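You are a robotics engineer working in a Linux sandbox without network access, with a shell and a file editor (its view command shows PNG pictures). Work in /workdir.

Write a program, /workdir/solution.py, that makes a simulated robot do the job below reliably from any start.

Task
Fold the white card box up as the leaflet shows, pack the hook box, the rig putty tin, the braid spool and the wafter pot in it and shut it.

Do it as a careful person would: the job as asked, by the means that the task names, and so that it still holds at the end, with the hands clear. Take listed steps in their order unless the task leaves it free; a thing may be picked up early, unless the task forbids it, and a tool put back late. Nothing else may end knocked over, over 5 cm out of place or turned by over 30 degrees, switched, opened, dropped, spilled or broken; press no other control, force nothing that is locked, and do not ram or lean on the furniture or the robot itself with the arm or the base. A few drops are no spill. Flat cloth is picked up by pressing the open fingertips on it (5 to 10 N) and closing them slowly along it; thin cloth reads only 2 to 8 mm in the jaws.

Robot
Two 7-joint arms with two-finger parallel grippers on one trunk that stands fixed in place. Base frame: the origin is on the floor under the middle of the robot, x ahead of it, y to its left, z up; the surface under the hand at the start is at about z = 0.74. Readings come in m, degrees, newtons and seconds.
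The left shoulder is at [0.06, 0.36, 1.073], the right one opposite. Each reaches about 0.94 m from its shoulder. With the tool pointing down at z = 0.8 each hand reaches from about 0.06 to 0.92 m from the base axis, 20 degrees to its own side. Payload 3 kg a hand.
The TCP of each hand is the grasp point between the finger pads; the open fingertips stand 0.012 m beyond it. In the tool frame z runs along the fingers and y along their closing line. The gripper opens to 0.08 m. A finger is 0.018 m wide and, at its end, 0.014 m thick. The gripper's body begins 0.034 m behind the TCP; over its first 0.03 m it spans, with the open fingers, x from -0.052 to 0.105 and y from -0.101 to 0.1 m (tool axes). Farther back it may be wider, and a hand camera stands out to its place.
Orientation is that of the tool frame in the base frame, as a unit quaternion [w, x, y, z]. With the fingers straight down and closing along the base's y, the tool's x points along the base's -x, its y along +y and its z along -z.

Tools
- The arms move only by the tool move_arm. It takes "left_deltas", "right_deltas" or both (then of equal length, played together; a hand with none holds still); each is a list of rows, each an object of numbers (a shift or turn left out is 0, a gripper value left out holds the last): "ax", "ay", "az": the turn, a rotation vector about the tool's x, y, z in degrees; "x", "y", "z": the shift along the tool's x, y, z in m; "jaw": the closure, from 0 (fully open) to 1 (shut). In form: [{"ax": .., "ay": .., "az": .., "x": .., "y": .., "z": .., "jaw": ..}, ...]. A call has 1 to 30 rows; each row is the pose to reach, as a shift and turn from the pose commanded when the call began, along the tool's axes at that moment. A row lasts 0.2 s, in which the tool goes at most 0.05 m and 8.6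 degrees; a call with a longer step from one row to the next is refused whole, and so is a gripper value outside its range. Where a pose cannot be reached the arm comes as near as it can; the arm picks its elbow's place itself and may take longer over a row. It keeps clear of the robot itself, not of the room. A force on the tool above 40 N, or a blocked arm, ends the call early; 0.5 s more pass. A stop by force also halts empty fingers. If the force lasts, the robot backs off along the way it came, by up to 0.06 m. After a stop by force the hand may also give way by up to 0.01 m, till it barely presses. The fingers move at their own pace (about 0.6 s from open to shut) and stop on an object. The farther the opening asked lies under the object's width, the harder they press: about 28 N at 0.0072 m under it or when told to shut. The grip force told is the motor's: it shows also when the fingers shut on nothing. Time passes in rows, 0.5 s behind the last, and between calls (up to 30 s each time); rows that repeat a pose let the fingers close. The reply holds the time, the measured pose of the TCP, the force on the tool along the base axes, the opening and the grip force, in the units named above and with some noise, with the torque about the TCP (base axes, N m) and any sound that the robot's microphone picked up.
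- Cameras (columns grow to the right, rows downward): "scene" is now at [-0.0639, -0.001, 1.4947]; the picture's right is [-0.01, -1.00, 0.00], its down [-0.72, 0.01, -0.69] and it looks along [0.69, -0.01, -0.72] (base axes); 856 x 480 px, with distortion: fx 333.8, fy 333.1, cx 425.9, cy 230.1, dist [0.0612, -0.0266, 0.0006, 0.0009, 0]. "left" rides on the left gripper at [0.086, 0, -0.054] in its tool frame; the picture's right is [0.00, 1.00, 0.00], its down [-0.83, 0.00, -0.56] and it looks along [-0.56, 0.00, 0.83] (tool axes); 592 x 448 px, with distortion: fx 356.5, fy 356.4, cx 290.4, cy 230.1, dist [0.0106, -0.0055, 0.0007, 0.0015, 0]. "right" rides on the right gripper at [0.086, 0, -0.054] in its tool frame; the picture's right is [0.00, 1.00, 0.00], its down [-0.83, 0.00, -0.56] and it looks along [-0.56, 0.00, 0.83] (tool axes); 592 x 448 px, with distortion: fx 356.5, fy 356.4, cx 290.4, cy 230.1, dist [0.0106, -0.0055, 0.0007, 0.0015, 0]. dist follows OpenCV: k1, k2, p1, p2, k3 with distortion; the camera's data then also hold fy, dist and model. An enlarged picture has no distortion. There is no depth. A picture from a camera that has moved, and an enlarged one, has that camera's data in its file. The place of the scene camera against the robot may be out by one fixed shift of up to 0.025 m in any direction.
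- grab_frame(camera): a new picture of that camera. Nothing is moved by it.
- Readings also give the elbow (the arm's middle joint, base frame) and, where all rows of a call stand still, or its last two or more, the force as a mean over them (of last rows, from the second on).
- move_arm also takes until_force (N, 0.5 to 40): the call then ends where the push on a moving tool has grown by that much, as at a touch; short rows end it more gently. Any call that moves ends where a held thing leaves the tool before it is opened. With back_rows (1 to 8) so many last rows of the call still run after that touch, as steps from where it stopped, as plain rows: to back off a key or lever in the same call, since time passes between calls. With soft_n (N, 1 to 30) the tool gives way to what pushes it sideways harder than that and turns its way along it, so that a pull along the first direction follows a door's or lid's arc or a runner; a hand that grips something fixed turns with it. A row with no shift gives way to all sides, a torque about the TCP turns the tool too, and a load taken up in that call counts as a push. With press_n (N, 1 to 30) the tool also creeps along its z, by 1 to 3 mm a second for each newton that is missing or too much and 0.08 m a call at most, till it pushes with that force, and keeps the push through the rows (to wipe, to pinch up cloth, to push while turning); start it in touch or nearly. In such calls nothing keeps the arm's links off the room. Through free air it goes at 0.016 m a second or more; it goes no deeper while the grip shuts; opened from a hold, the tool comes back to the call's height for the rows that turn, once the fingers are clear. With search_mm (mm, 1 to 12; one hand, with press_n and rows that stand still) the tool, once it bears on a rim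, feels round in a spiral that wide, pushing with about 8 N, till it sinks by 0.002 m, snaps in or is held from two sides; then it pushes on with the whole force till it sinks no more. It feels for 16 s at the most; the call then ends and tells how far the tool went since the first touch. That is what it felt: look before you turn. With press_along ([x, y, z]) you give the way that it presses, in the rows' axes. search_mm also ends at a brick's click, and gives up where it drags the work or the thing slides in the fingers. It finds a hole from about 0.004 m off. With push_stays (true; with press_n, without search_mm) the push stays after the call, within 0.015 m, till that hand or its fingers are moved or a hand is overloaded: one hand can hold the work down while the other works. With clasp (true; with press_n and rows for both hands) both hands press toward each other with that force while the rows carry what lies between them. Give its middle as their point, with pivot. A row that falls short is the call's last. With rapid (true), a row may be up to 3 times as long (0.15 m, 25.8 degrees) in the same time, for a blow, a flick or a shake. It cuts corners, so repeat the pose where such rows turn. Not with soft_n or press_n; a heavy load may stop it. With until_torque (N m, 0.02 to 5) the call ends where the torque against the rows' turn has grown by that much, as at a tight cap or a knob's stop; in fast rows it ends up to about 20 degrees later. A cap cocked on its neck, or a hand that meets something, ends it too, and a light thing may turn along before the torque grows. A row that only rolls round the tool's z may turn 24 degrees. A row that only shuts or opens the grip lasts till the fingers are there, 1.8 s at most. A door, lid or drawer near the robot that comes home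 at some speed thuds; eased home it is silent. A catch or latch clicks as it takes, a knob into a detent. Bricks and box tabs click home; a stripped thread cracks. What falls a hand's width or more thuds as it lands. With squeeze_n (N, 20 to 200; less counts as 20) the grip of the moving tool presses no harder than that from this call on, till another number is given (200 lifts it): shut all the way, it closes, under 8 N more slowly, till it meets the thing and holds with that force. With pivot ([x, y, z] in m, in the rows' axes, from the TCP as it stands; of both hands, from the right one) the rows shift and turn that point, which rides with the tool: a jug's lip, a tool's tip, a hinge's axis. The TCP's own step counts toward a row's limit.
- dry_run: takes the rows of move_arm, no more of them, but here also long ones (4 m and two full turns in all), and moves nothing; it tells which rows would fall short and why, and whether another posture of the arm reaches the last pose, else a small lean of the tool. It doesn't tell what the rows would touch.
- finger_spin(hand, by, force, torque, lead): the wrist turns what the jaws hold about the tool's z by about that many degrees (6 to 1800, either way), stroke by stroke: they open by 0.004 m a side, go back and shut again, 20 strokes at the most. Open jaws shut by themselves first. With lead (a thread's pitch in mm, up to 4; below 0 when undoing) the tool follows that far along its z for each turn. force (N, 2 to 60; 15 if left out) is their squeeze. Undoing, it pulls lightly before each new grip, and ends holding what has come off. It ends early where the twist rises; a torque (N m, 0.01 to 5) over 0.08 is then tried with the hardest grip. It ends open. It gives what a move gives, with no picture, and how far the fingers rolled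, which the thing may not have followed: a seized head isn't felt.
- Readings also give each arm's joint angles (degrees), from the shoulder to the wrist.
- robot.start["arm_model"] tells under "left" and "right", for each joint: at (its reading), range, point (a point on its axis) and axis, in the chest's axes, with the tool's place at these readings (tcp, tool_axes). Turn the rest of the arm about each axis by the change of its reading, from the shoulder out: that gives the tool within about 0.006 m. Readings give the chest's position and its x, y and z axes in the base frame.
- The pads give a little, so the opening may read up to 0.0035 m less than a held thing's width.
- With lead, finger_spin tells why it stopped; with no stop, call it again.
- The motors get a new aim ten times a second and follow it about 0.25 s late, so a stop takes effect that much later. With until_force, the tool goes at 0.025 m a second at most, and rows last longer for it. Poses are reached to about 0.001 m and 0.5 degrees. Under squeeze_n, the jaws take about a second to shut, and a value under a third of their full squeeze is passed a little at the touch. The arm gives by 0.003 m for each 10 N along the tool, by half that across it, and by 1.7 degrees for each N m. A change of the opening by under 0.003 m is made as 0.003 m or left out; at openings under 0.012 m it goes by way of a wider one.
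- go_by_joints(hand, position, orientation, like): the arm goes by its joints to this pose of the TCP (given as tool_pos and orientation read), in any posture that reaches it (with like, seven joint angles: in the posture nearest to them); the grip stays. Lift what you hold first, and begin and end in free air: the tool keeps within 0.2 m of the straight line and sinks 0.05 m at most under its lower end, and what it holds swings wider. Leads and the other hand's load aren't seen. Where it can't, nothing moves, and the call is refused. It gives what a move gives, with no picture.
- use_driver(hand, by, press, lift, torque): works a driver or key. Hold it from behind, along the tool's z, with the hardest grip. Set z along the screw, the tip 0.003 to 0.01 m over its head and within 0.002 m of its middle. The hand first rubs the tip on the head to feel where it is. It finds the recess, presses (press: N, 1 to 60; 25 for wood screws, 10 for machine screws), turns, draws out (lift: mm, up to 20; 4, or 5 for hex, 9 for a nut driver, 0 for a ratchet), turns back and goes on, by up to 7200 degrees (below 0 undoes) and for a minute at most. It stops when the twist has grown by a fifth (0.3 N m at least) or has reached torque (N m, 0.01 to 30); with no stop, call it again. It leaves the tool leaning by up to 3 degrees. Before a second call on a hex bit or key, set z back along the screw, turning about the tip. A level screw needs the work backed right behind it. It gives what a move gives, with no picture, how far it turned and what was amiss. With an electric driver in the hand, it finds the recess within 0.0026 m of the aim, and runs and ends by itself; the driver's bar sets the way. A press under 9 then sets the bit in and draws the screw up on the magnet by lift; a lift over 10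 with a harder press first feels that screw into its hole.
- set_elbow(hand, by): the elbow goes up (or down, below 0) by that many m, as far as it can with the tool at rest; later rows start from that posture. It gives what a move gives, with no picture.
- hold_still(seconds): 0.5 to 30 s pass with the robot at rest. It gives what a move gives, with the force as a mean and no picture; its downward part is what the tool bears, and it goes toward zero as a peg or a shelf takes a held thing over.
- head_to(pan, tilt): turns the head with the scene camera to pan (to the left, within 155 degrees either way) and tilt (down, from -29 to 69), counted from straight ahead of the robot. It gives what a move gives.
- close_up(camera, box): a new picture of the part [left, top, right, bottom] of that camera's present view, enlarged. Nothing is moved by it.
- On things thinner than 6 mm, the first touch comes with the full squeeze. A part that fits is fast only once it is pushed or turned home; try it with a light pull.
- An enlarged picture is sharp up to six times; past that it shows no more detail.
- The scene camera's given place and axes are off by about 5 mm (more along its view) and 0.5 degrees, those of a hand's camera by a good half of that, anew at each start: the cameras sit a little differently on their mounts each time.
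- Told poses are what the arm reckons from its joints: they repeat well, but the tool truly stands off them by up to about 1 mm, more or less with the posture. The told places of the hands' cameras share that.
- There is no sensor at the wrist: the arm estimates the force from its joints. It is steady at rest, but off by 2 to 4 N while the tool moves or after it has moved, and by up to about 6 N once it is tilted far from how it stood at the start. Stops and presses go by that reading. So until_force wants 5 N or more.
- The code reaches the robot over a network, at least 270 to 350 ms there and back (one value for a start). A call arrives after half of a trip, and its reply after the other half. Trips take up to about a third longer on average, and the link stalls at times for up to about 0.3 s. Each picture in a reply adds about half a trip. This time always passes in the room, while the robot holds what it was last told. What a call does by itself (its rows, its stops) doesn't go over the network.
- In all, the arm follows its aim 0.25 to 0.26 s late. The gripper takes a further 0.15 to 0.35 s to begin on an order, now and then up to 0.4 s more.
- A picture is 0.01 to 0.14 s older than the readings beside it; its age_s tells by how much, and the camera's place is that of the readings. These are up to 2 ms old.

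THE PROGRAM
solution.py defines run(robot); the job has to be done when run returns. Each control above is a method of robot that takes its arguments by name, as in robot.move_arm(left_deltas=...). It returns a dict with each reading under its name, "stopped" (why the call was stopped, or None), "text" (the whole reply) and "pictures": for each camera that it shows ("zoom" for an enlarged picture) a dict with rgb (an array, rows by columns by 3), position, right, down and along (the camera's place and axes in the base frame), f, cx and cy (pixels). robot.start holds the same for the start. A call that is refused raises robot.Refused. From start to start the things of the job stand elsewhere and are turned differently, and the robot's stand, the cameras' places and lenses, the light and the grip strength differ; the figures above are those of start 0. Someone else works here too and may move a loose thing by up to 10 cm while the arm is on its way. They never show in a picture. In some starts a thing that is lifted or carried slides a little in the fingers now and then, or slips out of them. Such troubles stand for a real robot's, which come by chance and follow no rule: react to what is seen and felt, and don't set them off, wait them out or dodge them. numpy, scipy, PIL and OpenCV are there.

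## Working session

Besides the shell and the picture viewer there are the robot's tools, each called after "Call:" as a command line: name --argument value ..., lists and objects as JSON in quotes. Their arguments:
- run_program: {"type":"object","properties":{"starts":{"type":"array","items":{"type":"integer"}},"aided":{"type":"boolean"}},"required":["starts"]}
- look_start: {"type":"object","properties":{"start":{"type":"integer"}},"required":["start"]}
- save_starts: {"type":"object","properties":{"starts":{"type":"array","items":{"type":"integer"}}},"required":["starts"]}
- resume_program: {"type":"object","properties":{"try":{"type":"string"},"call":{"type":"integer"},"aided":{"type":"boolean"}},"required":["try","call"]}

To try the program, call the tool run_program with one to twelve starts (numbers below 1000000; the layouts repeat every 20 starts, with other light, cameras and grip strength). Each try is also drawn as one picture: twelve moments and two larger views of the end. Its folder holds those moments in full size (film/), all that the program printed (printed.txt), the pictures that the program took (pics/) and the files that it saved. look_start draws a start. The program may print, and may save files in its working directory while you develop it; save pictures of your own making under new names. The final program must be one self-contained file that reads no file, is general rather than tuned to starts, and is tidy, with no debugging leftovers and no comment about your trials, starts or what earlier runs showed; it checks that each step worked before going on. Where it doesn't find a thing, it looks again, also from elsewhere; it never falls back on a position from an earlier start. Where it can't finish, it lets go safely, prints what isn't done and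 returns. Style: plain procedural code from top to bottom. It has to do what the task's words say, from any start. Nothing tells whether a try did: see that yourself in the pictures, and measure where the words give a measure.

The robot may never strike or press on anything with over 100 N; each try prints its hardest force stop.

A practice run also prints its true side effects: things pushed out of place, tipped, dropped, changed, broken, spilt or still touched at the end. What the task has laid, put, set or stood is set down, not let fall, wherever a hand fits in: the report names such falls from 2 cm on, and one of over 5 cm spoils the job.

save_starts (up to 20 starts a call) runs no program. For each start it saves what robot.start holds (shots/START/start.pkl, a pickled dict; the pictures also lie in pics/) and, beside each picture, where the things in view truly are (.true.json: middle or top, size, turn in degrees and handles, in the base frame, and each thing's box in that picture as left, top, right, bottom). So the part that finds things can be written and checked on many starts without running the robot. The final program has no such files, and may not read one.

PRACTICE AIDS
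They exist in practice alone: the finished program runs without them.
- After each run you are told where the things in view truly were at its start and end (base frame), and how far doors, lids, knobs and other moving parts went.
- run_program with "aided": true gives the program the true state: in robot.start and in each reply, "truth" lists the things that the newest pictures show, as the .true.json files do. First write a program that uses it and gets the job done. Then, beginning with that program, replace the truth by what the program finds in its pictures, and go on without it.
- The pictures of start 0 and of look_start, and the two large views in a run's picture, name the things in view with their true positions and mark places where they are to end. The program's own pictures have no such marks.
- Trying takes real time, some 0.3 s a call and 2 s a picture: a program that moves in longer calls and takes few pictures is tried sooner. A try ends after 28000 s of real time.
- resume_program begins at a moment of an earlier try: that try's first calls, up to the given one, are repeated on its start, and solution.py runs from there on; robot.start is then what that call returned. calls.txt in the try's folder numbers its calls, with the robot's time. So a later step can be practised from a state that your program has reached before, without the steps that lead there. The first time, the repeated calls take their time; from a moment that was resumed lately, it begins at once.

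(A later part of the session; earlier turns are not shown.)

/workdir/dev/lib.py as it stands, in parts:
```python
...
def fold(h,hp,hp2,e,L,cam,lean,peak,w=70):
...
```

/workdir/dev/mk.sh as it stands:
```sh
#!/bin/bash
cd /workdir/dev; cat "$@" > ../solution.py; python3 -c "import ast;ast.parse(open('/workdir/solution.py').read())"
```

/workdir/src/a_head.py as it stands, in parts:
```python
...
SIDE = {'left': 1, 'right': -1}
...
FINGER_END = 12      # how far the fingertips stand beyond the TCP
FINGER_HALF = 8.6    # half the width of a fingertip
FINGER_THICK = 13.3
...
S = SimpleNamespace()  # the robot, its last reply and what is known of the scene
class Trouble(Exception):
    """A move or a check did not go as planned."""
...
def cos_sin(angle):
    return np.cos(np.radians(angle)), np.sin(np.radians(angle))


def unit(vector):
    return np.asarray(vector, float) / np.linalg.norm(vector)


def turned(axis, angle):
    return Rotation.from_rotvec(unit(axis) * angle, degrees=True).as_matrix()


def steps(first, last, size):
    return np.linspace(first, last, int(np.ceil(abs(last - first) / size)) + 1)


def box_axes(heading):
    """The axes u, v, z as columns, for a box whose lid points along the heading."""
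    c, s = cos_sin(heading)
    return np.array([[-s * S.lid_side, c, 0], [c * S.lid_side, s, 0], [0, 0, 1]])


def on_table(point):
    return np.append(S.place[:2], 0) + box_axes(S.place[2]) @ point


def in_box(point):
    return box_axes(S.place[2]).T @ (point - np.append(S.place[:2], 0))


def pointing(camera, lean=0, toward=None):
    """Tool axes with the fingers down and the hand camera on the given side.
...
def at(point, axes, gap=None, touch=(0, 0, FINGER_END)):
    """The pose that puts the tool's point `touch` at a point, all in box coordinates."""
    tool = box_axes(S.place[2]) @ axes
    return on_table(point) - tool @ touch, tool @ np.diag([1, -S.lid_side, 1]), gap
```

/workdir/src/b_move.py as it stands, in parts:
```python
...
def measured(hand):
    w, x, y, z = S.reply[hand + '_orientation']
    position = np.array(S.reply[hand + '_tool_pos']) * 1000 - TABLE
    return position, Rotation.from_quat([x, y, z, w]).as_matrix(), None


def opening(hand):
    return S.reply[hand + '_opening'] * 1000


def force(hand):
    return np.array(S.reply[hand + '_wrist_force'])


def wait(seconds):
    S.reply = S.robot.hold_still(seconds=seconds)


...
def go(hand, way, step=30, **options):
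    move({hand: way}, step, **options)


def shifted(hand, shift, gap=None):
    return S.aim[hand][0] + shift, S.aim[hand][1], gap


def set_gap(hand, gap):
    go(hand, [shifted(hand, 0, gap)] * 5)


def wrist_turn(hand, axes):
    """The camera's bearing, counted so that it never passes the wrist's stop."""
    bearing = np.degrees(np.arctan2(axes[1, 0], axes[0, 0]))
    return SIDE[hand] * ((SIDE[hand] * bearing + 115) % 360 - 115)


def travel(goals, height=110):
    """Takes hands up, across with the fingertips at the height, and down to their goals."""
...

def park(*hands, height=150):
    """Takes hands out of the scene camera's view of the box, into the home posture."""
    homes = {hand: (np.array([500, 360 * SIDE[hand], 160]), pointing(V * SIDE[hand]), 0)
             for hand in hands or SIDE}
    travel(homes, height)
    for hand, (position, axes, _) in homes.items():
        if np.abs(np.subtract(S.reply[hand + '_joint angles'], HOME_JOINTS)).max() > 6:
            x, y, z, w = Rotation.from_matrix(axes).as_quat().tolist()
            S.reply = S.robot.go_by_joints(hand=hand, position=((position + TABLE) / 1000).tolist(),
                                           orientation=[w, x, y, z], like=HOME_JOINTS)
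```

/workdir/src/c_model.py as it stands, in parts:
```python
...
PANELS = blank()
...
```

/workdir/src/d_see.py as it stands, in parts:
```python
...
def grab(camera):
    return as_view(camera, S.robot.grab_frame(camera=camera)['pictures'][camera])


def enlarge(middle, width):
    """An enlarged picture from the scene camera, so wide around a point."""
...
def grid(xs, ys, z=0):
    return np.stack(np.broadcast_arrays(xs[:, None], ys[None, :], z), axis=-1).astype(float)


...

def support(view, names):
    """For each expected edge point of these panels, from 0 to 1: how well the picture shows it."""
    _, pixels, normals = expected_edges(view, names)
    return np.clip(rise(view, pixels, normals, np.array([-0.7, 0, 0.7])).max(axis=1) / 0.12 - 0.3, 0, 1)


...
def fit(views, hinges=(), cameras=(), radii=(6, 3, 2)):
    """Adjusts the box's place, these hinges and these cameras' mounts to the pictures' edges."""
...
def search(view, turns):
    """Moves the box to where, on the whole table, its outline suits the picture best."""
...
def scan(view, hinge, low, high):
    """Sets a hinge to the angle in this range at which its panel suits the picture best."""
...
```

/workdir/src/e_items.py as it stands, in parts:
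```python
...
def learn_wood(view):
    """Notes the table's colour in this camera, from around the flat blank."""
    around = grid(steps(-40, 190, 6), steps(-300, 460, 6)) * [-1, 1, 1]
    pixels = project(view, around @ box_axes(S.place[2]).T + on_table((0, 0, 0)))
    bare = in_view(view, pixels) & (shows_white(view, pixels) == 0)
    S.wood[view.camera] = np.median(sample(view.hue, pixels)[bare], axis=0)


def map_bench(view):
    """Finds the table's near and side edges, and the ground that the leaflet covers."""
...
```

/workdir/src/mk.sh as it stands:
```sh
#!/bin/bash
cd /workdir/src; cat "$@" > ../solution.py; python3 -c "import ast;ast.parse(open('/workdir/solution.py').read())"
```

```bash
cd /workdir/src && python3 - <<'EOF'
s=open('d_see.py').read()
s=s.replace("def support(view, names):","def support(view, names, slack=0.7):").replace("np.array([-0.7, 0, 0.7])","steps(-slack, slack, 0.7)")
open('d_see.py','w').write(s)
s=open('b_move.py').read()
s=s.replace("def park(*hands, height=150):","def park(*hands):").replace("travel(homes, height)","travel(homes, S.overhead)").replace("pointing(V * SIDE[hand]), 0)","pointing(V * SIDE[hand]), 80)")
open('b_move.py','w').write(s)
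EOF
cat >> e_items.py <<'EOF'
# ---------------------------------------------------------------- keeping track of the scene

def whole_table():
    """A picture of the whole table, with the hands drawn out of the way."""
    move({hand: [(np.array([380, 550 * SIDE[hand], 210]), pointing(V * SIDE[hand]), 80)] for hand in SIDE}, 40)
    view = enlarge(np.array([620, 0, 0]), 1700)
    park()
    return view


def survey():
    """Finds the blank, uses it to learn how the cameras sit, and maps the bench."""
    for tilt in (46, 52, 40):
        S.reply = S.robot.head_to(pan=0, tilt=tilt)
        S.scene = grab('scene')
        wide = whole_table()
        S.place, S.lid_side = np.array([600.0, 0, -90]), -1
        search(wide, [turn + flip for turn in range(-48, 49, 3) for flip in (0, 180)])
        S.lid_side = int(np.sign(S.place[2]))
        close = enlarge(on_table((0, 70, 0)), 780)
        fit([close], radii=(10, 5, 2))
        if support(close, PANELS, 1.4).mean() > 0.6:
            break
    else:
        raise Trouble('the flat box is not in view')
    S.back, S.front = ('left', 'right')[::S.lid_side]
    seen_at, views = S.place.copy(), []
    for camera, u, v in ((V, 0, 30), (U, 30, 0)):
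        travel({S.front: at((u, -130 - v, 190), pointing(camera * [1, -1, 1]), 80),
                S.back: at((u, 240 + v, 190), pointing(camera), 80)}, 190)
        views += [grab(S.front), grab(S.back)]
    park()
    search(views[0], [0])
    fit(views, radii=(14,))
    fit(views, cameras=list(SIDE), radii=(14, 10, 6, 4))
    S.mount['scene'][:3] = close.axes @ np.append(S.place[:2] - seen_at[:2], 0)
    fit(views + [close], cameras=list(S.mount), radii=(8, 4, 2, 2))
    if min(support(view, PANELS, 2.8).mean() for view in views + [close]) < 0.6:
        raise Trouble('the cameras disagree on where the flat box lies')
    for view in views + [wide]:
        learn_wood(view)
    map_bench(wide)
    for item in ITEMS:
        if not find_item(wide, item):
            hunt(item)


def hunt(item):
    """Looks for an item all over the table, in the end with the hands' cameras."""
    if find_item(whole_table(), item):
        return
    for hand in SIDE:
        for x, y, camera in ((600, 330, -U), (600, 330, V), (600, 330, -V), (S.edge + 100, 120, V)):
            mirror = np.array([1, SIDE[hand], 1])
            if camera @ V >= 0:
                travel({hand: (np.array([x, y, 300]) * mirror, pointing(camera * mirror), 80)}, 280)
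                if find_item(grab(hand), item):
                    park(hand)
                    return
        park(hand)
    raise Trouble(f'the {item.name} is nowhere to be seen')


def look(ranges=None):
    """Updates the box's place and folds, these hinges anywhere in their ranges, and the loose items near it."""
    believed = dict(S.fold)
    for _ in range(3):
        view = enlarge(on_table((0, 80, 30)), 760)
        fit([view], radii=(10, 6, 3))
        for hinge, (low, high) in (ranges or {}).items():
            scan(view, hinge, low, high)
        fit([view], [hinge for hinge in PANELS if S.fold[hinge] and hinge not in S.hidden], radii=(4, 3, 2))
        if support(view, PANELS, 1.4).mean() > 0.65:
            for item in ITEMS:
                if not item.packed:
                    find_item(view, item)
            return view
        S.fold.update(believed)
        search(enlarge(np.array([620, 0, 0]), 1400), range(-40, 41, 4))
    raise Trouble('the box cannot be made out')


def confirm(hand):
    """Makes sure from close by that the box is still where it was last seen."""
    if support(grab(hand), PANELS, 7).mean() < 0.5:
        raise Trouble('the box is not where it was')


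# ---------------------------------------------------------------- handling the items

def tip_at(point, axes, gap=None):
    return point - axes[:, 2] * FINGER_END, axes, gap


def hand_for(item):
    return 'left' if item.place[1] > 0 else 'right'


def radius_of(item):
    return item.width / 2 if item.label else np.hypot(item.width, item.length) / 2


def to_shoulder(hand, point):
    return (np.array([60, 360 * SIDE[hand], 0]) - point) * [1, 1, 0]


def hand_room(point, axes):
    """How far a hand with its fingertips at this point stays from the leaflet and the standing box."""
    obstacles = [S.leaflet]
    if S.fold['side', -1] > 30:
        box = np.array([on_table((u, v, 0))[:2] for u, v in ((100, -95), (100, 330), (-100, 330), (-100, -95))])
        if cv2.pointPolygonTest(box.astype(np.float32), tuple(point[:2]), False) < 0:
            obstacles.append(box)
    body = np.array([(x, y, -60) for x, y in ((108, 20), (108, -20), (33, 102), (33, -102), (-33, 102),
                                              (-33, -102), (-55, 0))]) @ axes.T + point
    return min(-cv2.pointPolygonTest(obstacle.astype(np.float32), tuple(corner[:2]), True)
               for obstacle in obstacles for corner in body)


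def plan_grip(item):
    """The best way to take an item: tool axes, its width in the jaws, and whether it can be packed so."""
    hand = hand_for(item)
    back = to_shoulder(hand, item.place)
    too_far = max(np.linalg.norm(back) - 775, 0)
    options = []
    for turn in range(0, 360, 15 if item.label else 90):
        camera = np.array([*cos_sin(item.yaw + turn), 0])
        width = item.length if turn % 180 else item.width
        lean = np.degrees(np.arcsin(np.clip(too_far / (230 * camera @ unit(back) + 1e-6), -1, 1)))
        axes = pointing(camera, np.clip(lean, -35, 15))
        room = min([hand_room(item.place, axes)]
                   + [np.linalg.norm(item.place + axes[:, 1] * y - other.place) - radius_of(other) - 8
                      for other in ITEMS if other is not item for y in (-47, 47)])
        cost = (10 * max(20 - room, 0) + 0.3 * abs(wrist_turn(hand, axes) * SIDE[hand] - 100) + 2 * abs(lean)
                + 150 * (width > item.width) + 300 * (not -35 <= lean <= 15))
        options.append((cost, axes, width, width == item.width and abs(lean) < 3))
    return min(options, key=lambda option: option[0])[1:]


def pick_up(item):
    """Takes an item, after a look from just above it; returns the hand and the plan that it followed."""
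    for _ in range(4):
        hand, (axes, width, packable) = hand_for(item), plan_grip(item)
        aimed_at = item.place
        travel({hand: tip_at(aimed_at + 85 * Z, axes, 80)}, S.overhead)
        if not find_item(grab(hand), item, aimed_at[2]):
            park(hand)
            hunt(item)
            continue
        new_axes, width, packable = plan_grip(item)
        if hand_for(item) == hand and np.linalg.norm(item.place - aimed_at) < 12 and new_axes[:, 0] @ axes[:, 0] > 0.95:
            break
        if hand_for(item) != hand:
            park(hand)
    else:
        raise Trouble(f'the {item.name} does not stay put')
    go(hand, [tip_at(item.place + (item.height + 12) * Z, new_axes)], 15)
    go(hand, [tip_at(item.place + 7 * Z, new_axes)], 5, until_force=14)
    set_gap(hand, 0)
    if not holds(hand, width):
        raise Trouble(f'the {item.name} is not in the jaws')
    return hand, new_axes, width, packable


def holds(hand, width):
    return width - 6 < opening(hand) < width + 4


def set_down(hand, point, axes, width):
    """Lowers what the hand holds onto a point below it and lets go."""
    go(hand, [tip_at(point + 22 * Z, axes)], 10)
    if not holds(hand, width):
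        raise Trouble('the item has slipped in the jaws')
    go(hand, [tip_at(point + 7.5 * Z, axes)] * 2, 3)
    set_gap(hand, min(opening(hand) + 7, 80))
    go(hand, [shifted(hand, 55 * Z)], 10)


def work_place(y=0, inset=97):
    """The box's place square to the robot, so far in from the table's edge and toward the front hand."""
    return np.array([S.edge + inset, -y * S.lid_side, 90 * S.lid_side])


def in_the_way(point, radius):
    """Whether a thing here would meet the box on its way to the work place, or the hands that fold it."""
    front_end = -110 if S.fold['inner'] > 45 else -220
    areas = [(work_place(), 185, -265, 405)]
    areas += [(place, 162, front_end, 375) for place in np.linspace(S.place, work_place(), 12)]
    for place, half, low, high in areas:
        u, v, _ = box_axes(place[2]).T @ (point - np.append(place[:2], 0))
        if abs(u) < half + radius and low - radius < v < high + radius:
            return True
    return False


def free_spot(item, hand, axes):
    """The nearest place on the table where an item is out of the way and easy to take again."""
    spots = grid(steps(S.edge + 65, 820, 15), steps(S.ends[0] + 55, S.ends[1] - 55, 15)).reshape(-1, 3)
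    for spot in sorted(spots, key=lambda spot: np.linalg.norm(spot - item.place)):
        if (spot[1] * SIDE[hand] > 100 and 350 < np.linalg.norm(to_shoulder(hand, spot)) < 740
                and all(np.linalg.norm(spot - other.place) > 105 for other in ITEMS if other is not item)
                and cv2.pointPolygonTest(S.leaflet.astype(np.float32), tuple(spot[:2]), True) < -125
                and not in_the_way(spot, radius_of(item) + 18)
                and all(hand_room(point, axes) > min(10, hand_room(item.place, axes) - 1)
                        for point in np.linspace(item.place, spot, 8))):
            return spot
    raise Trouble(f'there is no free place for the {item.name}')


def put_aside(item, hand, axes, width):
    spot = free_spot(item, hand, axes)
    travel({hand: tip_at(spot + 42 * Z, axes)}, 42 if item.place[2] == 0 else 70)
    set_down(hand, spot, axes, width)
    item.place = spot


def clear_way():
    """Puts aside every item that lies where the box is going to be folded."""
    for _ in range(8):
        blocking = [item for item in ITEMS if not item.packed and in_the_way(item.place, radius_of(item))]
        if not blocking:
            return
        item = max(blocking, key=lambda item: abs(item.place[1]))
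        try:
            hand, axes, width, _ = pick_up(item)
            put_aside(item, hand, axes, width)
        except Trouble as trouble:
            back_off(trouble)
        park()
        if not find_item(enlarge(item.place, 500), item):
            hunt(item)
        look()
    raise Trouble('the bench could not be cleared')


def put_in(item):
    """Takes an item to its place in the box; one that lies awkwardly is only put down handier."""
    hand, axes, width, packable = pick_up(item)
    if not packable:
        put_aside(item, hand, axes, width)
        return
    u, v, _ = in_box(item.place)
    level = pointing(V * SIDE[hand] * S.lid_side)
    if v > 120:
        # round the far side of the raised lid, so that nothing is carried above it
        way = [(-160, max(v, 400) if v > 330 else v, 135)] + [(-160, 280, 135)] * bool(v > 280) + [(-160, 130, 85)]
        travel({hand: at(way[0], level)}, 135)
        go(hand, [at(point, level) for point in way[1:] + [(*item.slot, 72)]])
    else:
        travel({hand: at((*item.slot, 72), level)}, 72)
    set_down(hand, on_table((*item.slot, 3.5)), at((0, 0, 0), level)[1], width)


def back_off(trouble):
    """After trouble: sets down what is held, lets go and draws the hands back along their fingers."""
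    print('Trying again:', trouble)
    for hand in SIDE:
        try:
            if S.reply[hand + '_gripper_force'] > 10 and opening(hand) > 30:
                go(hand, [shifted(hand, (5 + FINGER_END - S.aim[hand][0][2]) * Z)], 5, until_force=7)
        except Trouble:
            pass
        try:
            if S.aim[hand][0][2] < 140 or opening(hand) < 14:
                set_gap(hand, min(max(opening(hand) + 10, 24), 80))
                go(hand, [shifted(hand, -40 * S.aim[hand][1][:, 2])], 10)
        except Trouble as further:
            print('While backing off:', further)


EOF
cat > f_fold.py <<'EOF'
# ---------------------------------------------------------------- moving the box

def glide(grips, goal, step):
    """Moves hands that are fixed to the box, given as {hand: (point, axes)}, till it is at the goal."""
    ways = {hand: [] for hand in grips}
    distance = np.linalg.norm((goal - S.place) * [1, 1, 4])
    for S.place in [*np.linspace(S.place, goal, int(distance / step) + 3)[1:], goal, goal]:
        for hand, (point, axes) in grips.items():
            ways[hand].append(at(point, axes))
    move(ways)


def drag(goal):
    """Slides the box with fingertips pressed on both its flat ends."""
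    grips = {S.front: (np.array([0, -150, -2]), pointing(-V)), S.back: (np.array([0, 240, -2]), pointing(V))}
    travel({hand: at(point + 95 * Z, axes, 30) for hand, (point, axes) in grips.items()})
    confirm(S.front)
    for height, step in ((12, 20), (0, 3)):
        move({hand: [at(point + height * Z, axes)] for hand, (point, axes) in grips.items()}, step)
    glide(grips, goal, 10)
    move({hand: [shifted(hand, 20 * Z)] for hand in grips})


def tow(goal):
    """Slides the box by its far side wall."""
    point, axes = np.array([-97, -20, 32]), pointing(-V, 12)
    travel({S.front: at(point + 75 * Z, axes, 44)})
    confirm(S.front)
    go(S.front, [at(point + 35 * Z, axes)], 15)
    go(S.front, [at(point, axes)], 8)
    set_gap(S.front, 0)
    glide({S.front: (point, axes)}, goal, 15)
    set_gap(S.front, 40)
    go(S.front, [shifted(S.front, 45 * Z)])


def bring(goal):
    for _ in range(4):
        if (abs(goal - S.place) < (10, 18, 3.5)).all():
            return
        (tow if S.fold['front'] > 20 else drag)(goal)
        park()
        look()
    raise Trouble('the box does not slide to its place')


# ---------------------------------------------------------------- bending a flat panel up

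def low_corner(axes, outward=None, gap=14):
    """The fingertips' lowest edge; with a panel's outward direction, where they touch that panel."""
    x = -FINGER_HALF * np.sign(np.round(axes[2, 0], 2))
    y = 0 if outward is None else -(FINGER_THICK + gap / 2) * np.sign(axes[:, 1] @ outward)
    return np.array([x, y, FINGER_END])


def hold_down(hand, spot, camera, depth=8, lean=0, gap=80):
    """Pins a flat part of the box to the table with both fingertips."""
    axes, point = pointing(camera, lean), np.append(spot, 3)
    touch = low_corner(axes)
    travel({hand: at(point + 95 * Z, axes, gap, touch)})
    confirm(hand)
    go(hand, [at(point + 10 * Z, axes, None, touch)], 15)
    # the arm yields outward under load, so the aim goes toward the shoulder as well as down
    inward = box_axes(S.place[2]).T @ unit(to_shoulder(hand, on_table(point)))
    go(hand, [at(p, axes, None, touch) for p in (point, point + depth * (0.4 * inward - Z))], 3)


def crack(hand, hinge, outward, length, axes):
    """Raises a flat panel enough to get a finger under it, by pushing on its cut edge and lifting."""
    touch, hinge, grip = low_corner(axes, outward), np.append(hinge, 0), 7

    def pose(reach, height, gap=None):
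        return at(hinge + outward * reach + Z * height, axes, gap, touch)

    travel({hand: pose(length + 7, 6, 14)}, 90)
    for first, last, low in ((0, 30, -0.5), (6, 54, 1.5)):
        c0, s0 = cos_sin(first)
        if first == 0:
            way = [pose(length + 5, z) for z in (3, 1.8, 0.9, 0.2, low)]
            way += [pose(length - push, low) for push in np.arange(-3.7, grip, 1.3)]
        else:
            way = [pose(length * c0 - push, low) for push in (-8, -4, 0, grip / 2)]
        for angle in steps(first, last, 6):
            c, s = cos_sin(angle)
            way.append(pose(length * c - grip + 0.05 * angle, length * (s - s0) + low))
        go(hand, way + [pose(length * c, length * (s - s0) - 5), pose(length + 8, 4)], 12)


def crease(hand, hinge, outward, length, axes, peak, spread=14):
    """Bends a raised panel over to the peak angle and holds it there, so that it stays about half as far.

    The jaws open to the spread on the way, which keeps the hand's body away from the other hand."""
    def pose(angle, under=True):
        gap = np.interp(angle, (40, 90), (14, spread)) if under else spread
        c, s = cos_sin(angle)
        reach = length - 8 - 5 * min(angle / 45, 1)
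        point = np.append(hinge, 1.5) + outward * (reach * c + 1.5 * s) + Z * (reach * s - 1.5 * c * (angle > 90))
        return at(point, axes, gap, low_corner(axes, outward, gap))

    outside = at(np.append(hinge, 5) + outward * (length + 12), axes, 14, low_corner(axes, outward))
    if S.aim[hand][0][2] > 100:
        travel({hand: outside}, 90)
    go(hand, [outside])
    go(hand, [pose(angle) for angle in steps(0, peak, 5)], 6)
    wait(6)
    go(hand, [pose(angle, False) for angle in steps(peak, 0.4 * peak, 5)], 6)


def stronger(hinge, peak, wanted, limit):
    """The angle to bend a crease to: the usual one at first, then as its rest angle asks for."""
    if hinge in S.peak and S.fold[hinge] > 0.4 * S.peak[hinge]:
        peak = S.peak[hinge] * wanted / S.fold[hinge]
    S.peak[hinge] = min(peak, limit)
    return S.peak[hinge]


# ---------------------------------------------------------------- the leaflet's steps

def raise_side(s):
    side, axes = ('side', s), pointing(-V, 15)
    hold_down(S.back, (-35 * s, 70), -U * s, depth=9, lean=0 if s > 0 else -8)
    if S.fold[side] < 20:
        crack(S.front, (96.5 * s, -10), U * s, 53, axes)
    crease(S.front, (92.5 * s, -75), U * s, 53, axes, stronger(side, 160, 88, 172))
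    S.fold[side] = 87


def turn_ears(part):
    """Pinches both ears of one end in turn and swings them in."""
    end, hand, other = (-1, S.front, S.back) if part == 'front ear' else (1, S.back, S.front)
    hold_down(other, (0, 200 if end < 0 else -150), -V * end)
    for s in (1, -1):
        ear = (part, s)
        if S.fold[ear] > 76:
            continue

        def pose(angle, gap=None, out=0):
            c, sine = cos_sin(angle)
            along = V * end * c - U * s * sine
            return at(np.array([(97.5 + out) * s, 88.2 * end, 30]) + 44 * along, pointing(along), gap)

        first, peak = max(S.fold[ear], 0), stronger(ear, 146, 86, 160)
        travel({hand: pose(first, 40, 4)}, 80)
        go(hand, [pose(first, 0, 2)] + [pose(first, 0)] * 4)
        go(hand, [pose(angle) for angle in steps(first, peak, 7.5)])
        wait(5)
        go(hand, [pose(angle) for angle in steps(peak, 0.6 * peak, 7.5)])
        set_gap(hand, 30)
        go(hand, [shifted(hand, 45 * Z)])
        S.fold[ear] = 85


def raise_front():
    """Lifts the front wall, still in line with its inner wall, by the tabs' edge and creases it."""
    axes, length = pointing(U), 112

    def pose(v, z, gap=None):
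        return at((0, v - 91.5, z), axes, gap, low_corner(axes, -V))

    hold_down(S.back, (0, 35), V, lean=15)
    travel({S.front: pose(-length - 7, 6, 14)})
    if S.fold['front'] < 12:
        go(S.front, [pose(-length - 5, -0.5), pose(8 - length, -0.5)], 1.3)
        go(S.front, [pose(8 - length * c, length * s - 0.5) for c, s in map(cos_sin, range(3, 46, 3))], 7)
        wait(3)
        go(S.front, [pose(-90, 55), pose(-120, 20)], 8)
    arc = [pose(-108 * c, 95 * s) for c, s in map(cos_sin, steps(12, 88, 11))]
    go(S.front, arc, 6)
    wait(5)
    go(S.front, arc[:2:-1] + [pose(-110, 70)], 12)
    S.fold['front'] = 46


def roll_over():
    """Rolls the inner wall over the front ears and presses its tabs into their slots."""
    axes = pointing(U)

    def pose(v, z, gap=None):
        return at((0, v - 91.5, z), axes, gap, low_corner(axes, -V, 52))

    def astride(v, z, gap):
        try:
            go(S.front, [at((0, v, z), axes, gap)] * 3, 3)
        except Trouble:
            pass  # the wall gives way between the fingers, which can end a move early

    hold_down(S.back, (0, 200), V)
    travel({S.front: pose(-118, 40, 52)}, 130)
    first = np.clip(S.fold['front'] - 15, 20, 45)
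    go(S.front, [pose(-101 * c - 1.5 * s, 1.5 + 101 * s - 1.5 * c) for c, s in map(cos_sin, steps(first, 90, 5))], 8)
    go(S.front, [pose(np.interp(angle, (25, 65), (1.8, -3)) + 48 * cos_sin(angle)[1] - 1.5 * cos_sin(angle)[0],
                      54.5 + 48 * cos_sin(angle)[0] + 1.5 * cos_sin(angle)[1]) for angle in range(5, 91, 5)], 3)
    go(S.front, [pose(17.2 + 27.8 * cos_sin(angle)[0] + 1.5 * cos_sin(angle)[1] + angle / 30,
                      54.5 - 27.8 * cos_sin(angle)[1] + 1.5 * cos_sin(angle)[0]) for angle in range(5, 71, 5)], 1.2)
    S.clicks = 0
    for v, gap in ((-94.7, 40), (-89.7, 30), (-88, 24)):
        astride(v, 27, gap)
    for deeper in (0, 2, 4):
        for z, gap in ((20, 16), (8, 16), (2 - deeper, 16), (2 - deeper, 0), (-1 - deeper, 0), (2 - deeper, 16), (14, 16)):
            astride(-88, z, gap)
        if S.clicks:
            break
    set_gap(S.front, 30)
    go(S.front, [shifted(S.front, 60 * Z)])
    if S.clicks:
        S.fold.update({'front': 89.5, 'top': 83, 'inner': 96.5, ('front ear', 1): 90, ('front ear', -1): 90})
        S.hidden |= {'front', ('front ear', 1), ('front ear', -1)}


def raise_wing(s):
    wing, axes = ('wing', s), pointing(V, 18)
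    hold_down(S.front, (-5 * s, 185), -V, depth=11, lean=20, gap=66)
    if S.fold[wing] < 20:
        crack(S.back, (91.9 * s, 255), U * s, 46, axes)
    crease(S.back, (89 * s, 260), U * s, 46, axes, stronger(wing, 162, 94, 174), spread=70)
    S.fold[wing] = 94


def raise_flap():
    """The flap is left well short of square: its spring against the front wall keeps the lid shut."""
    axes = pointing(-U, 15)
    hold_down(S.front, (0, 195), -V, depth=11, lean=20)
    if S.fold['flap'] < 20:
        crack(S.back, (-38, 317.5), V, 45, axes)
    crease(S.back, (-38, 315), V, 45, axes, stronger('flap', 108, 62, 135))
    S.fold['flap'] = 62


def press_front_wall(lean):
    """Pins the box by the top of its front wall, with the hand leaning away from the lid."""
    axes, point = pointing(-V, lean), np.array([0, -90, 56])
    touch = low_corner(axes)
    travel({S.front: at(point + 60 * Z, axes, 40, touch)})
    confirm(S.front)
    go(S.front, [at(point + 12 * Z, axes, None, touch)], 12)
    go(S.front, [at(point + height * Z, axes, None, touch) for height in (2, -4)], 3)


def raise_back():
    """Pinches the flap and swings the lid and the back wall up as one."""
    flap = S.fold['flap'] + 4
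    level = pointing(U, 90 - flap, toward=V)

    def pose(angle, gap=None, off=21, short=0):
        turn = turned(U, angle)
        point = np.array([0, 91.5, 1.5]) + turn @ (V * (226 - short) - level[:, 2] * (off - FINGER_END))
        return at(point, turn @ level, gap)

    first = S.fold['back']
    press_front_wall(30)
    travel({S.back: pose(first, 40, 72)}, S.overhead)
    go(S.back, [pose(first, off=33)], 8)
    set_gap(S.back, 0)
    S.overhead = 240
    go(S.back, [pose(angle, off=33, short=min(angle / 10, 1)) for angle in steps(first, 85, 3)])
    wait(4)
    go(S.back, [pose(angle, off=33) for angle in steps(85, 34, 5)])
    set_gap(S.back, 40)
    go(S.back, [pose(34, off=82)])
    go(S.front, [shifted(S.front, 40 * Z)])
    S.fold['back'] = 31


def behind_lid(angle, reach=None, off=0):
    """The pose of the open hand with a fingertip on the outside of the lid.

    The angle is that of the lid to the table: the back wall comes up first, then the lid turns on it."""
    reach = reach or np.interp(angle, (45, 100, 135), (158, 150, 66))
    (c, s), (back_c, back_s) = cos_sin(angle), cos_sin(min(angle, 90))
    outside = np.array([0, s, -c])
    point = np.array([0, 91.5 + 53.1 * back_c, 1.5 + 53.1 * back_s]) + np.array([0, c, s]) * reach + outside * (1.5 + off)
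    # in the end the rear finger comes down behind the back wall and keeps the box from sliding
    lean = min(np.interp(angle, (15, 35), (35, 45)), np.degrees(np.arccos(np.clip((93.5 - point[1]) / 80, -1, 1))))
    axes = pointing(U, lean, toward=V)
    touch = min(((0, -y * np.sign(axes[1, 1]), FINGER_END) for y in (40, 40 + FINGER_THICK)),
                key=lambda corner: outside @ axes @ corner)
    return at(point, axes, 80, touch)


def shut_lid():
    """Swings the lid over with one hand while the other pushes the flap in behind the front wall."""
    def swing(first, last, step):
        go(S.back, [behind_lid(angle) for angle in steps(first, last, step)])

    def before_flap(v, z):
        return at((0, v, z), pointing(-V, 20), 50, (-FINGER_HALF, 0, FINGER_END))

    away = box_axes(S.place[2]) @ (0, -30, 12)
    first = max(S.fold['back'] + S.fold['lid'] - 11, 14)
    press_front_wall(40)
    travel({S.back: behind_lid(first, 215)}, S.overhead)
    go(S.back, [behind_lid(first)], 10)
    swing(first, 139, 3)
    go(S.front, [shifted(S.front, away), before_flap(-160, 74)])
    swing(139, 160, 2)
    go(S.front, [before_flap(v, z) for v, z in ((-110, 73), (-100, 72), (-90, 68), (-83, 67), (-77, 67))], 3)
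    swing(160, 170, 1)
    go(S.front, [shifted(S.front, away)], 5)
    swing(170, 180, 1)
    go(S.back, [behind_lid(180, off=-off) for off in (1, 2, 3, 3, 3)])
    wait(3)
    go(S.back, [behind_lid(180, off=off) for off in (0, 4, 8, 12, 20, 40, 60)])
    S.fold.update({'back': 89, 'lid': 92, 'flap': 87})
    S.hidden |= {'flap', ('wing', 1), ('wing', -1), ('back ear', 1), ('back ear', -1)}


EOF
cat > g_run.py <<'EOF'
# ---------------------------------------------------------------- the job

def carry_out(what, place, action, wanted, ranges):
    """Does one step with the box at this place, till its hinges are seen at no less than the wanted angles."""
    for _ in range(4):
        try:
            clear_way()
            bring(place)
            action()
        except Trouble as trouble:
            back_off(trouble)
        park()
        look(ranges)
        if all(S.fold[hinge] >= angle for hinge, angle in wanted.items()):
            return
    raise Trouble(f'could not {what}')


def fold_box():
    middle, aside = work_place(), work_place(140)
    for s in (1, -1):
        carry_out('raise a side', middle, lambda: raise_side(s), {('side', s): 79},
                  {('side', s): (0, 125), ('front ear', s): (-30, 30), ('back ear', s): (-30, 30)})
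    for part in ('front ear', 'back ear'):
        carry_out(f'turn the {part}s in', middle, lambda: turn_ears(part), {(part, 1): 76, (part, -1): 76},
                  {(part, 1): (-30, 125), (part, -1): (-30, 125)})
    carry_out('raise the front wall', middle, raise_front, {'front': 30}, {'front': (0, 95)})
    carry_out('lock the front wall', middle, roll_over, {'front': 85, 'inner': 85}, {'front': (0, 95)})
    for s in (1, -1):
        carry_out('raise a wing', aside, lambda: raise_wing(s), {('wing', s): 88}, {('wing', s): (0, 130)})
    carry_out('raise the flap', aside, raise_flap, {'flap': 54}, {'flap': (0, 110)})
    carry_out('raise the back wall', work_place(0, 120), raise_back, {'back': 22}, {'back': (0, 90)})


def pack_items():
    for item in ITEMS:
        for _ in range(5):
            try:
                put_in(item)
            except Trouble as trouble:
                back_off(trouble)
            park()
            view = look()
            if find_item(view, item, 3) and (abs(in_box(item.place)[:2] - item.slot) < 14).all():
                item.packed = True
                break
        else:
            raise Trouble(f'could not pack the {item.name}')


def run(robot):
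    S.robot, S.reply, S.clicks, S.overhead = robot, robot.start, 0, 150
    S.aim = {hand: measured(hand) for hand in SIDE}
    S.mount = {camera: np.zeros(6) for camera in ('scene', *SIDE)}
    S.fold, S.hidden, S.peak, S.wood = dict.fromkeys(PANELS, 0), {'top', 'inner'}, {}, {}
    for item in ITEMS:
        item.packed = False
    stages = [('finding the things', survey), ('folding the box', fold_box), ('packing the items', pack_items),
              ('shutting the lid', lambda: carry_out('shut the lid', work_place(0, 120), shut_lid, {'back': 80, 'lid': 85}, {}))]
    try:
        park()
        while stages:
            stages[0][1]()
            stages.pop(0)
        print('The box is folded, packed and shut.')
    except (Trouble, robot.Refused) as trouble:
        print(f'Not done: {", ".join(name for name, _ in stages)} ({trouble}).')
        back_off(trouble)
        park()
EOF
cat > x_debug.py <<'EOF'


# ======== development only
import pickle,time as _t
np.set_printoptions(precision=1,suppress=True,linewidth=200)
LOG=open('log.txt','w'); TR={}; NOW={}; CALLS=[0]; VERBOSE=set(); STOP_AFTER=None; RESUME=None
def log(*a): print('[%d]'%CALLS[0],*a,file=LOG,flush=True)
def short(n): return n[:4] if isinstance(n,str) else ''.join(w[0] for w in n[0].split())+'+-'[n[1]<0]
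def truth_name(n):
    if isinstance(n,str): return dict(front='front wall',top='wall top',inner='inner wall',back='back wall',lid='lid',flap='lid flap').get(n)
    return ('right ' if n[1]*-S.lid_side>0 else 'left ')+n[0].replace('wing','lid wing')
def angles(): return ' '.join('%s=%.0f'%(short(n),NOW[truth_name(n)]['now']) for n in PANELS if truth_name(n) in NOW and abs(NOW[truth_name(n)]['now'])>.9)
def tipf(h):
    p,R,_=measured(h); return '%s %s F%s o%.0f'%('FL'[h==getattr(S,'back','')],in_box(p+R[:,2]*12).round(0),(box_axes(S.place[2]).T@force(h)).round(0),opening(h))
class Spy:
    def __init__(s,r): s.r=r; s.start=r.start; s.Refused=r.Refused
    def __getattr__(s,n):
        def f(**k):
            r=getattr(s.r,n)(**k)
            if n!='dry_run': CALLS[0]+=1
            if 'truth' in r: NOW.clear(); NOW.update({t['name'].replace('white card box ',''):t for t in r['truth']}); TR.update(NOW)
            for l in r['text'].split('\n'):
                if l.startswith(('heard','stopped')) or 'short' in l: log('TEXT',l[:200])
            return r
        return f
import sys as _sys
def caller():
    f=_sys._getframe(2); o=[]
    while f and f.f_code.co_name!='run': 
        if f.f_code.co_name not in('go','move','<lambda>','fold_box','carry_out','w','_move'): o.append(f.f_code.co_name)
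        f=f.f_back
    return o
_move0=move
def move(ways,step=30,**k):
    try: _move0(ways,step,**k)
    finally:
        c=caller()
        if hasattr(S,'back') and not {'park','travel','whole_table'}&set(c): log(' ','<'.join(c[:2]),*[tipf(h) for h in(S.front,S.back) if h in ways],angles())
_look0=look
def look(ranges=None):
    v=_look0(ranges); e=''
    if 'white card box' in NOW:
        b=NOW['white card box']; e=np.r_[S.place[:2]-np.array(b['centre'][:2])*1000,(S.place[2]-b['yaw']-90+180)%360-180]
    log('LOOK t=%.0f'%S.reply['time'],S.place,'err',e,'sup %.2f'%support(v,PANELS,1.4).mean(),' '.join('%s=%.0f'%(short(n),a) for n,a in S.fold.items() if a),'| true',angles())
    pickle.dump(({k:v for k,v in vars(S).items() if k not in('robot','reply','scene')},[vars(i) for i in ITEMS],CALLS[0]),open('state_%03d.pkl'%CALLS[0],'wb'))
    return v
_grab0=grab
def confirm(hand):
    v=grab(hand); s=support(v,PANELS,7); log('confirm',hand,len(s),'%.2f'%s.mean())
    if s.mean()<0.5: raise Trouble('the box is not where it was')
_find0=find_item
def find_item(view,item,floor=0):
    ok=_find0(view,item,floor)
    if ok and caller()[0]!='look': log('item',view.camera,item.name,item.place,item.yaw,'%.2f'%item.score,'err',item.place[:2]-np.array(NOW[item.name]['centre'][:2])*1000 if item.name in NOW else '')
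    return ok
_back0=back_off
def back_off(t): log('TROUBLE',t); _back0(t)
_run0=run
def run(robot):
    t=_t.process_time(); _run0(Spy(robot)); log('END cpu %.0f'%(_t.process_time()-t))
EOF
./mk.sh a_head.py b_move.py c_model.py d_see.py e_items.py f_fold.py g_run.py x_debug.py; wc -l ../solution.py; python3 -m pyflakes ../solution.py 2>&1 | head
```

```text
1226 ../solution.py
python3.13: No module named pyflakes
```

```bash
cd /workdir/src; wc -l *.py; cat mk.sh; cat a_head.py b_move.py
```

```text
   88 a_head.py
  109 b_move.py
   74 c_model.py
  162 d_see.py
  358 e_items.py
  306 f_fold.py
   69 g_run.py
   29 x_collect.py
   60 x_debug.py
 1255 total
#!/bin/bash
cd /workdir/src; cat "$@" > ../solution.py; python3 -c "import ast;ast.parse(open('/workdir/solution.py').read())"
"""Folds the card mailer box, packs the four tackle items into it and shuts it.

Lengths are in mm and angles in degrees.  Table coordinates are the robot's base
axes with z = 0 on the table top.  Box coordinates have their origin under the
middle of the box's base, u toward the robot, v toward the lid and z up.
"""
from types import SimpleNamespace

import cv2
import numpy as np
from scipy.optimize import least_squares
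from scipy.spatial.transform import Rotation

TABLE = np.array([0, 0, 740.0])
U, V, Z = np.eye(3)
SIDE = {'left': 1, 'right': -1}
HOME_JOINTS = [-92.2, 41.8, 88.7, 144.1, -57.5, 52.2, -50.1]
FINGER_END = 12      # how far the fingertips stand beyond the TCP
FINGER_HALF = 8.6    # half the width of a fingertip
FINGER_THICK = 13.3

# An item's colour is given as seen from the table's: a direction in the plane of
# (log red/green, log blue/green), and how far along it lies at least.
ITEMS = [
    SimpleNamespace(name='hook box', width=50, length=70, height=18, label=0, hue=-50, vivid=0.2,
                    least_area=700, slot=(37, 39)),
    SimpleNamespace(name='rig putty tin', width=40, length=60, height=18, label=0, hue=190, vivid=0.33,
                    least_area=500, slot=(36, -39)),
    SimpleNamespace(name='braid spool', width=54, length=54, height=18, label=19, hue=120, vivid=0.5,
                    least_area=300, slot=(-35, -38)),
    SimpleNamespace(name='wafter pot', width=52, length=52, height=26, label=23, hue=40, vivid=0.3,
                    least_area=80, slot=(-36, 38)),
]

S = SimpleNamespace()  # the robot, its last reply and what is known of the scene


class Trouble(Exception):
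    """A move or a check did not go as planned."""


# ---------------------------------------------------------------- geometry

def cos_sin(angle):
    return np.cos(np.radians(angle)), np.sin(np.radians(angle))


def unit(vector):
    return np.asarray(vector, float) / np.linalg.norm(vector)


def turned(axis, angle):
    return Rotation.from_rotvec(unit(axis) * angle, degrees=True).as_matrix()


def steps(first, last, size):
    return np.linspace(first, last, int(np.ceil(abs(last - first) / size)) + 1)


def box_axes(heading):
    """The axes u, v, z as columns, for a box whose lid points along the heading."""
    c, s = cos_sin(heading)
    return np.array([[-s * S.lid_side, c, 0], [c * S.lid_side, s, 0], [0, 0, 1]])


def on_table(point):
    return np.append(S.place[:2], 0) + box_axes(S.place[2]) @ point


def in_box(point):
    return box_axes(S.place[2]).T @ (point - np.append(S.place[:2], 0))


def pointing(camera, lean=0, toward=None):
    """Tool axes with the fingers down and the hand camera on the given side.

    The wrist leans toward the camera's side, or toward another given one."""
    x = unit(camera)
    upright = np.stack([x, np.cross(x, Z), -Z], axis=1)
    return turned(np.cross(Z, x if toward is None else toward), lean) @ upright


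def at(point, axes, gap=None, touch=(0, 0, FINGER_END)):
    """The pose that puts the tool's point `touch` at a point, all in box coordinates."""
    tool = box_axes(S.place[2]) @ axes
    return on_table(point) - tool @ touch, tool @ np.diag([1, -S.lid_side, 1]), gap


# ---------------------------------------------------------------- moving the arms
# A pose is (position, tool axes, gap between the jaws or None to keep it).

def measured(hand):
    w, x, y, z = S.reply[hand + '_orientation']
    position = np.array(S.reply[hand + '_tool_pos']) * 1000 - TABLE
    return position, Rotation.from_quat([x, y, z, w]).as_matrix(), None


def opening(hand):
    return S.reply[hand + '_opening'] * 1000


def force(hand):
    return np.array(S.reply[hand + '_wrist_force'])


def wait(seconds):
    S.reply = S.robot.hold_still(seconds=seconds)


def subdivide(start, way, step, turn=8):
    path = []
    for end in way:
        shift = end[0] - start[0]
        spin = Rotation.from_matrix(start[1].T @ end[1]).as_rotvec()
        count = max(1, int(np.ceil(max(np.linalg.norm(shift) / step,
                                       np.degrees(np.linalg.norm(spin)) / turn) - 1e-6)))
        for part in np.arange(1, count + 1) / count:
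            axes = start[1] @ Rotation.from_rotvec(spin * part).as_matrix()
            path.append((start[0] + shift * part, axes, end[2]))
        start = end
    return path


def as_rows(hand, path):
    origin, axes, _ = S.aim[hand]
    rows = []
    for position, tool, gap in path:
        shift = axes.T @ (position - origin) / 1000
        spin = Rotation.from_matrix(axes.T @ tool).as_rotvec(degrees=True)
        row = dict(zip(('x', 'y', 'z', 'ax', 'ay', 'az'), map(float, (*shift, *spin))))
        if gap is not None:
            row['jaw'] = float(np.clip(1 - gap / 80, 0, 1))
        rows.append(row)
    return rows


def move(ways, step=30, **options):
    """Takes each given hand through its list of poses, by at most `step` a row."""
    paths = {hand: subdivide(S.aim[hand], way, step) for hand, way in ways.items()}
    length = max(map(len, paths.values()))
    for first in range(0, length, 30):
        parts = {hand: (path + path[-1:] * (length - len(path)))[first:first + 30]
                 for hand, path in paths.items()}
        S.reply = S.robot.move_arm(
            **{hand + '_deltas': as_rows(hand, part) for hand, part in parts.items()}, **options)
        S.clicks += S.reply['text'].count('click')
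        S.aim.update({hand: part[-1] for hand, part in parts.items()})
        short = any(np.linalg.norm(measured(hand)[0] - S.aim[hand][0]) > 20 for hand in parts)
        if S.reply['stopped'] or short:
            S.aim = {hand: measured(hand) for hand in SIDE}
            raise Trouble(S.reply['stopped'] or 'a hand fell short of its aim')


def go(hand, way, step=30, **options):
    move({hand: way}, step, **options)


def shifted(hand, shift, gap=None):
    return S.aim[hand][0] + shift, S.aim[hand][1], gap


def set_gap(hand, gap):
    go(hand, [shifted(hand, 0, gap)] * 5)


def wrist_turn(hand, axes):
    """The camera's bearing, counted so that it never passes the wrist's stop."""
    bearing = np.degrees(np.arctan2(axes[1, 0], axes[0, 0]))
    return SIDE[hand] * ((SIDE[hand] * bearing + 115) % 360 - 115)


def travel(goals, height=110):
    """Takes hands up, across with the fingertips at the height, and down to their goals."""
    up, across = {}, {}
    for hand, (position, axes, gap) in goals.items():
        start, start_axes, _ = S.aim[hand]
        first, last = (np.append(p[:2], max(p[2], height + FINGER_END)) for p in (start, position))
        a, b = wrist_turn(hand, start_axes), wrist_turn(hand, axes)
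        halfway = ((first + last) / 2, pointing((*cos_sin((a + b) / 2), 0)), gap)
        up[hand] = [(first, start_axes, None)] * 2
        across[hand] = [halfway] * bool(abs(a - b) > 100) + [(last, axes, gap)]
    move({hand: up[hand] + across[hand] for hand in goals}, 40)
    move({hand: [goal] for hand, goal in goals.items()}, 10)


def park(*hands):
    """Takes hands out of the scene camera's view of the box, into the home posture."""
    homes = {hand: (np.array([500, 360 * SIDE[hand], 160]), pointing(V * SIDE[hand]), 80)
             for hand in hands or SIDE}
    travel(homes, S.overhead)
    for hand, (position, axes, _) in homes.items():
        if np.abs(np.subtract(S.reply[hand + '_joint angles'], HOME_JOINTS)).max() > 6:
            x, y, z, w = Rotation.from_matrix(axes).as_quat().tolist()
            S.reply = S.robot.go_by_joints(hand=hand, position=((position + TABLE) / 1000).tolist(),
                                           orientation=[w, x, y, z], like=HOME_JOINTS)
```

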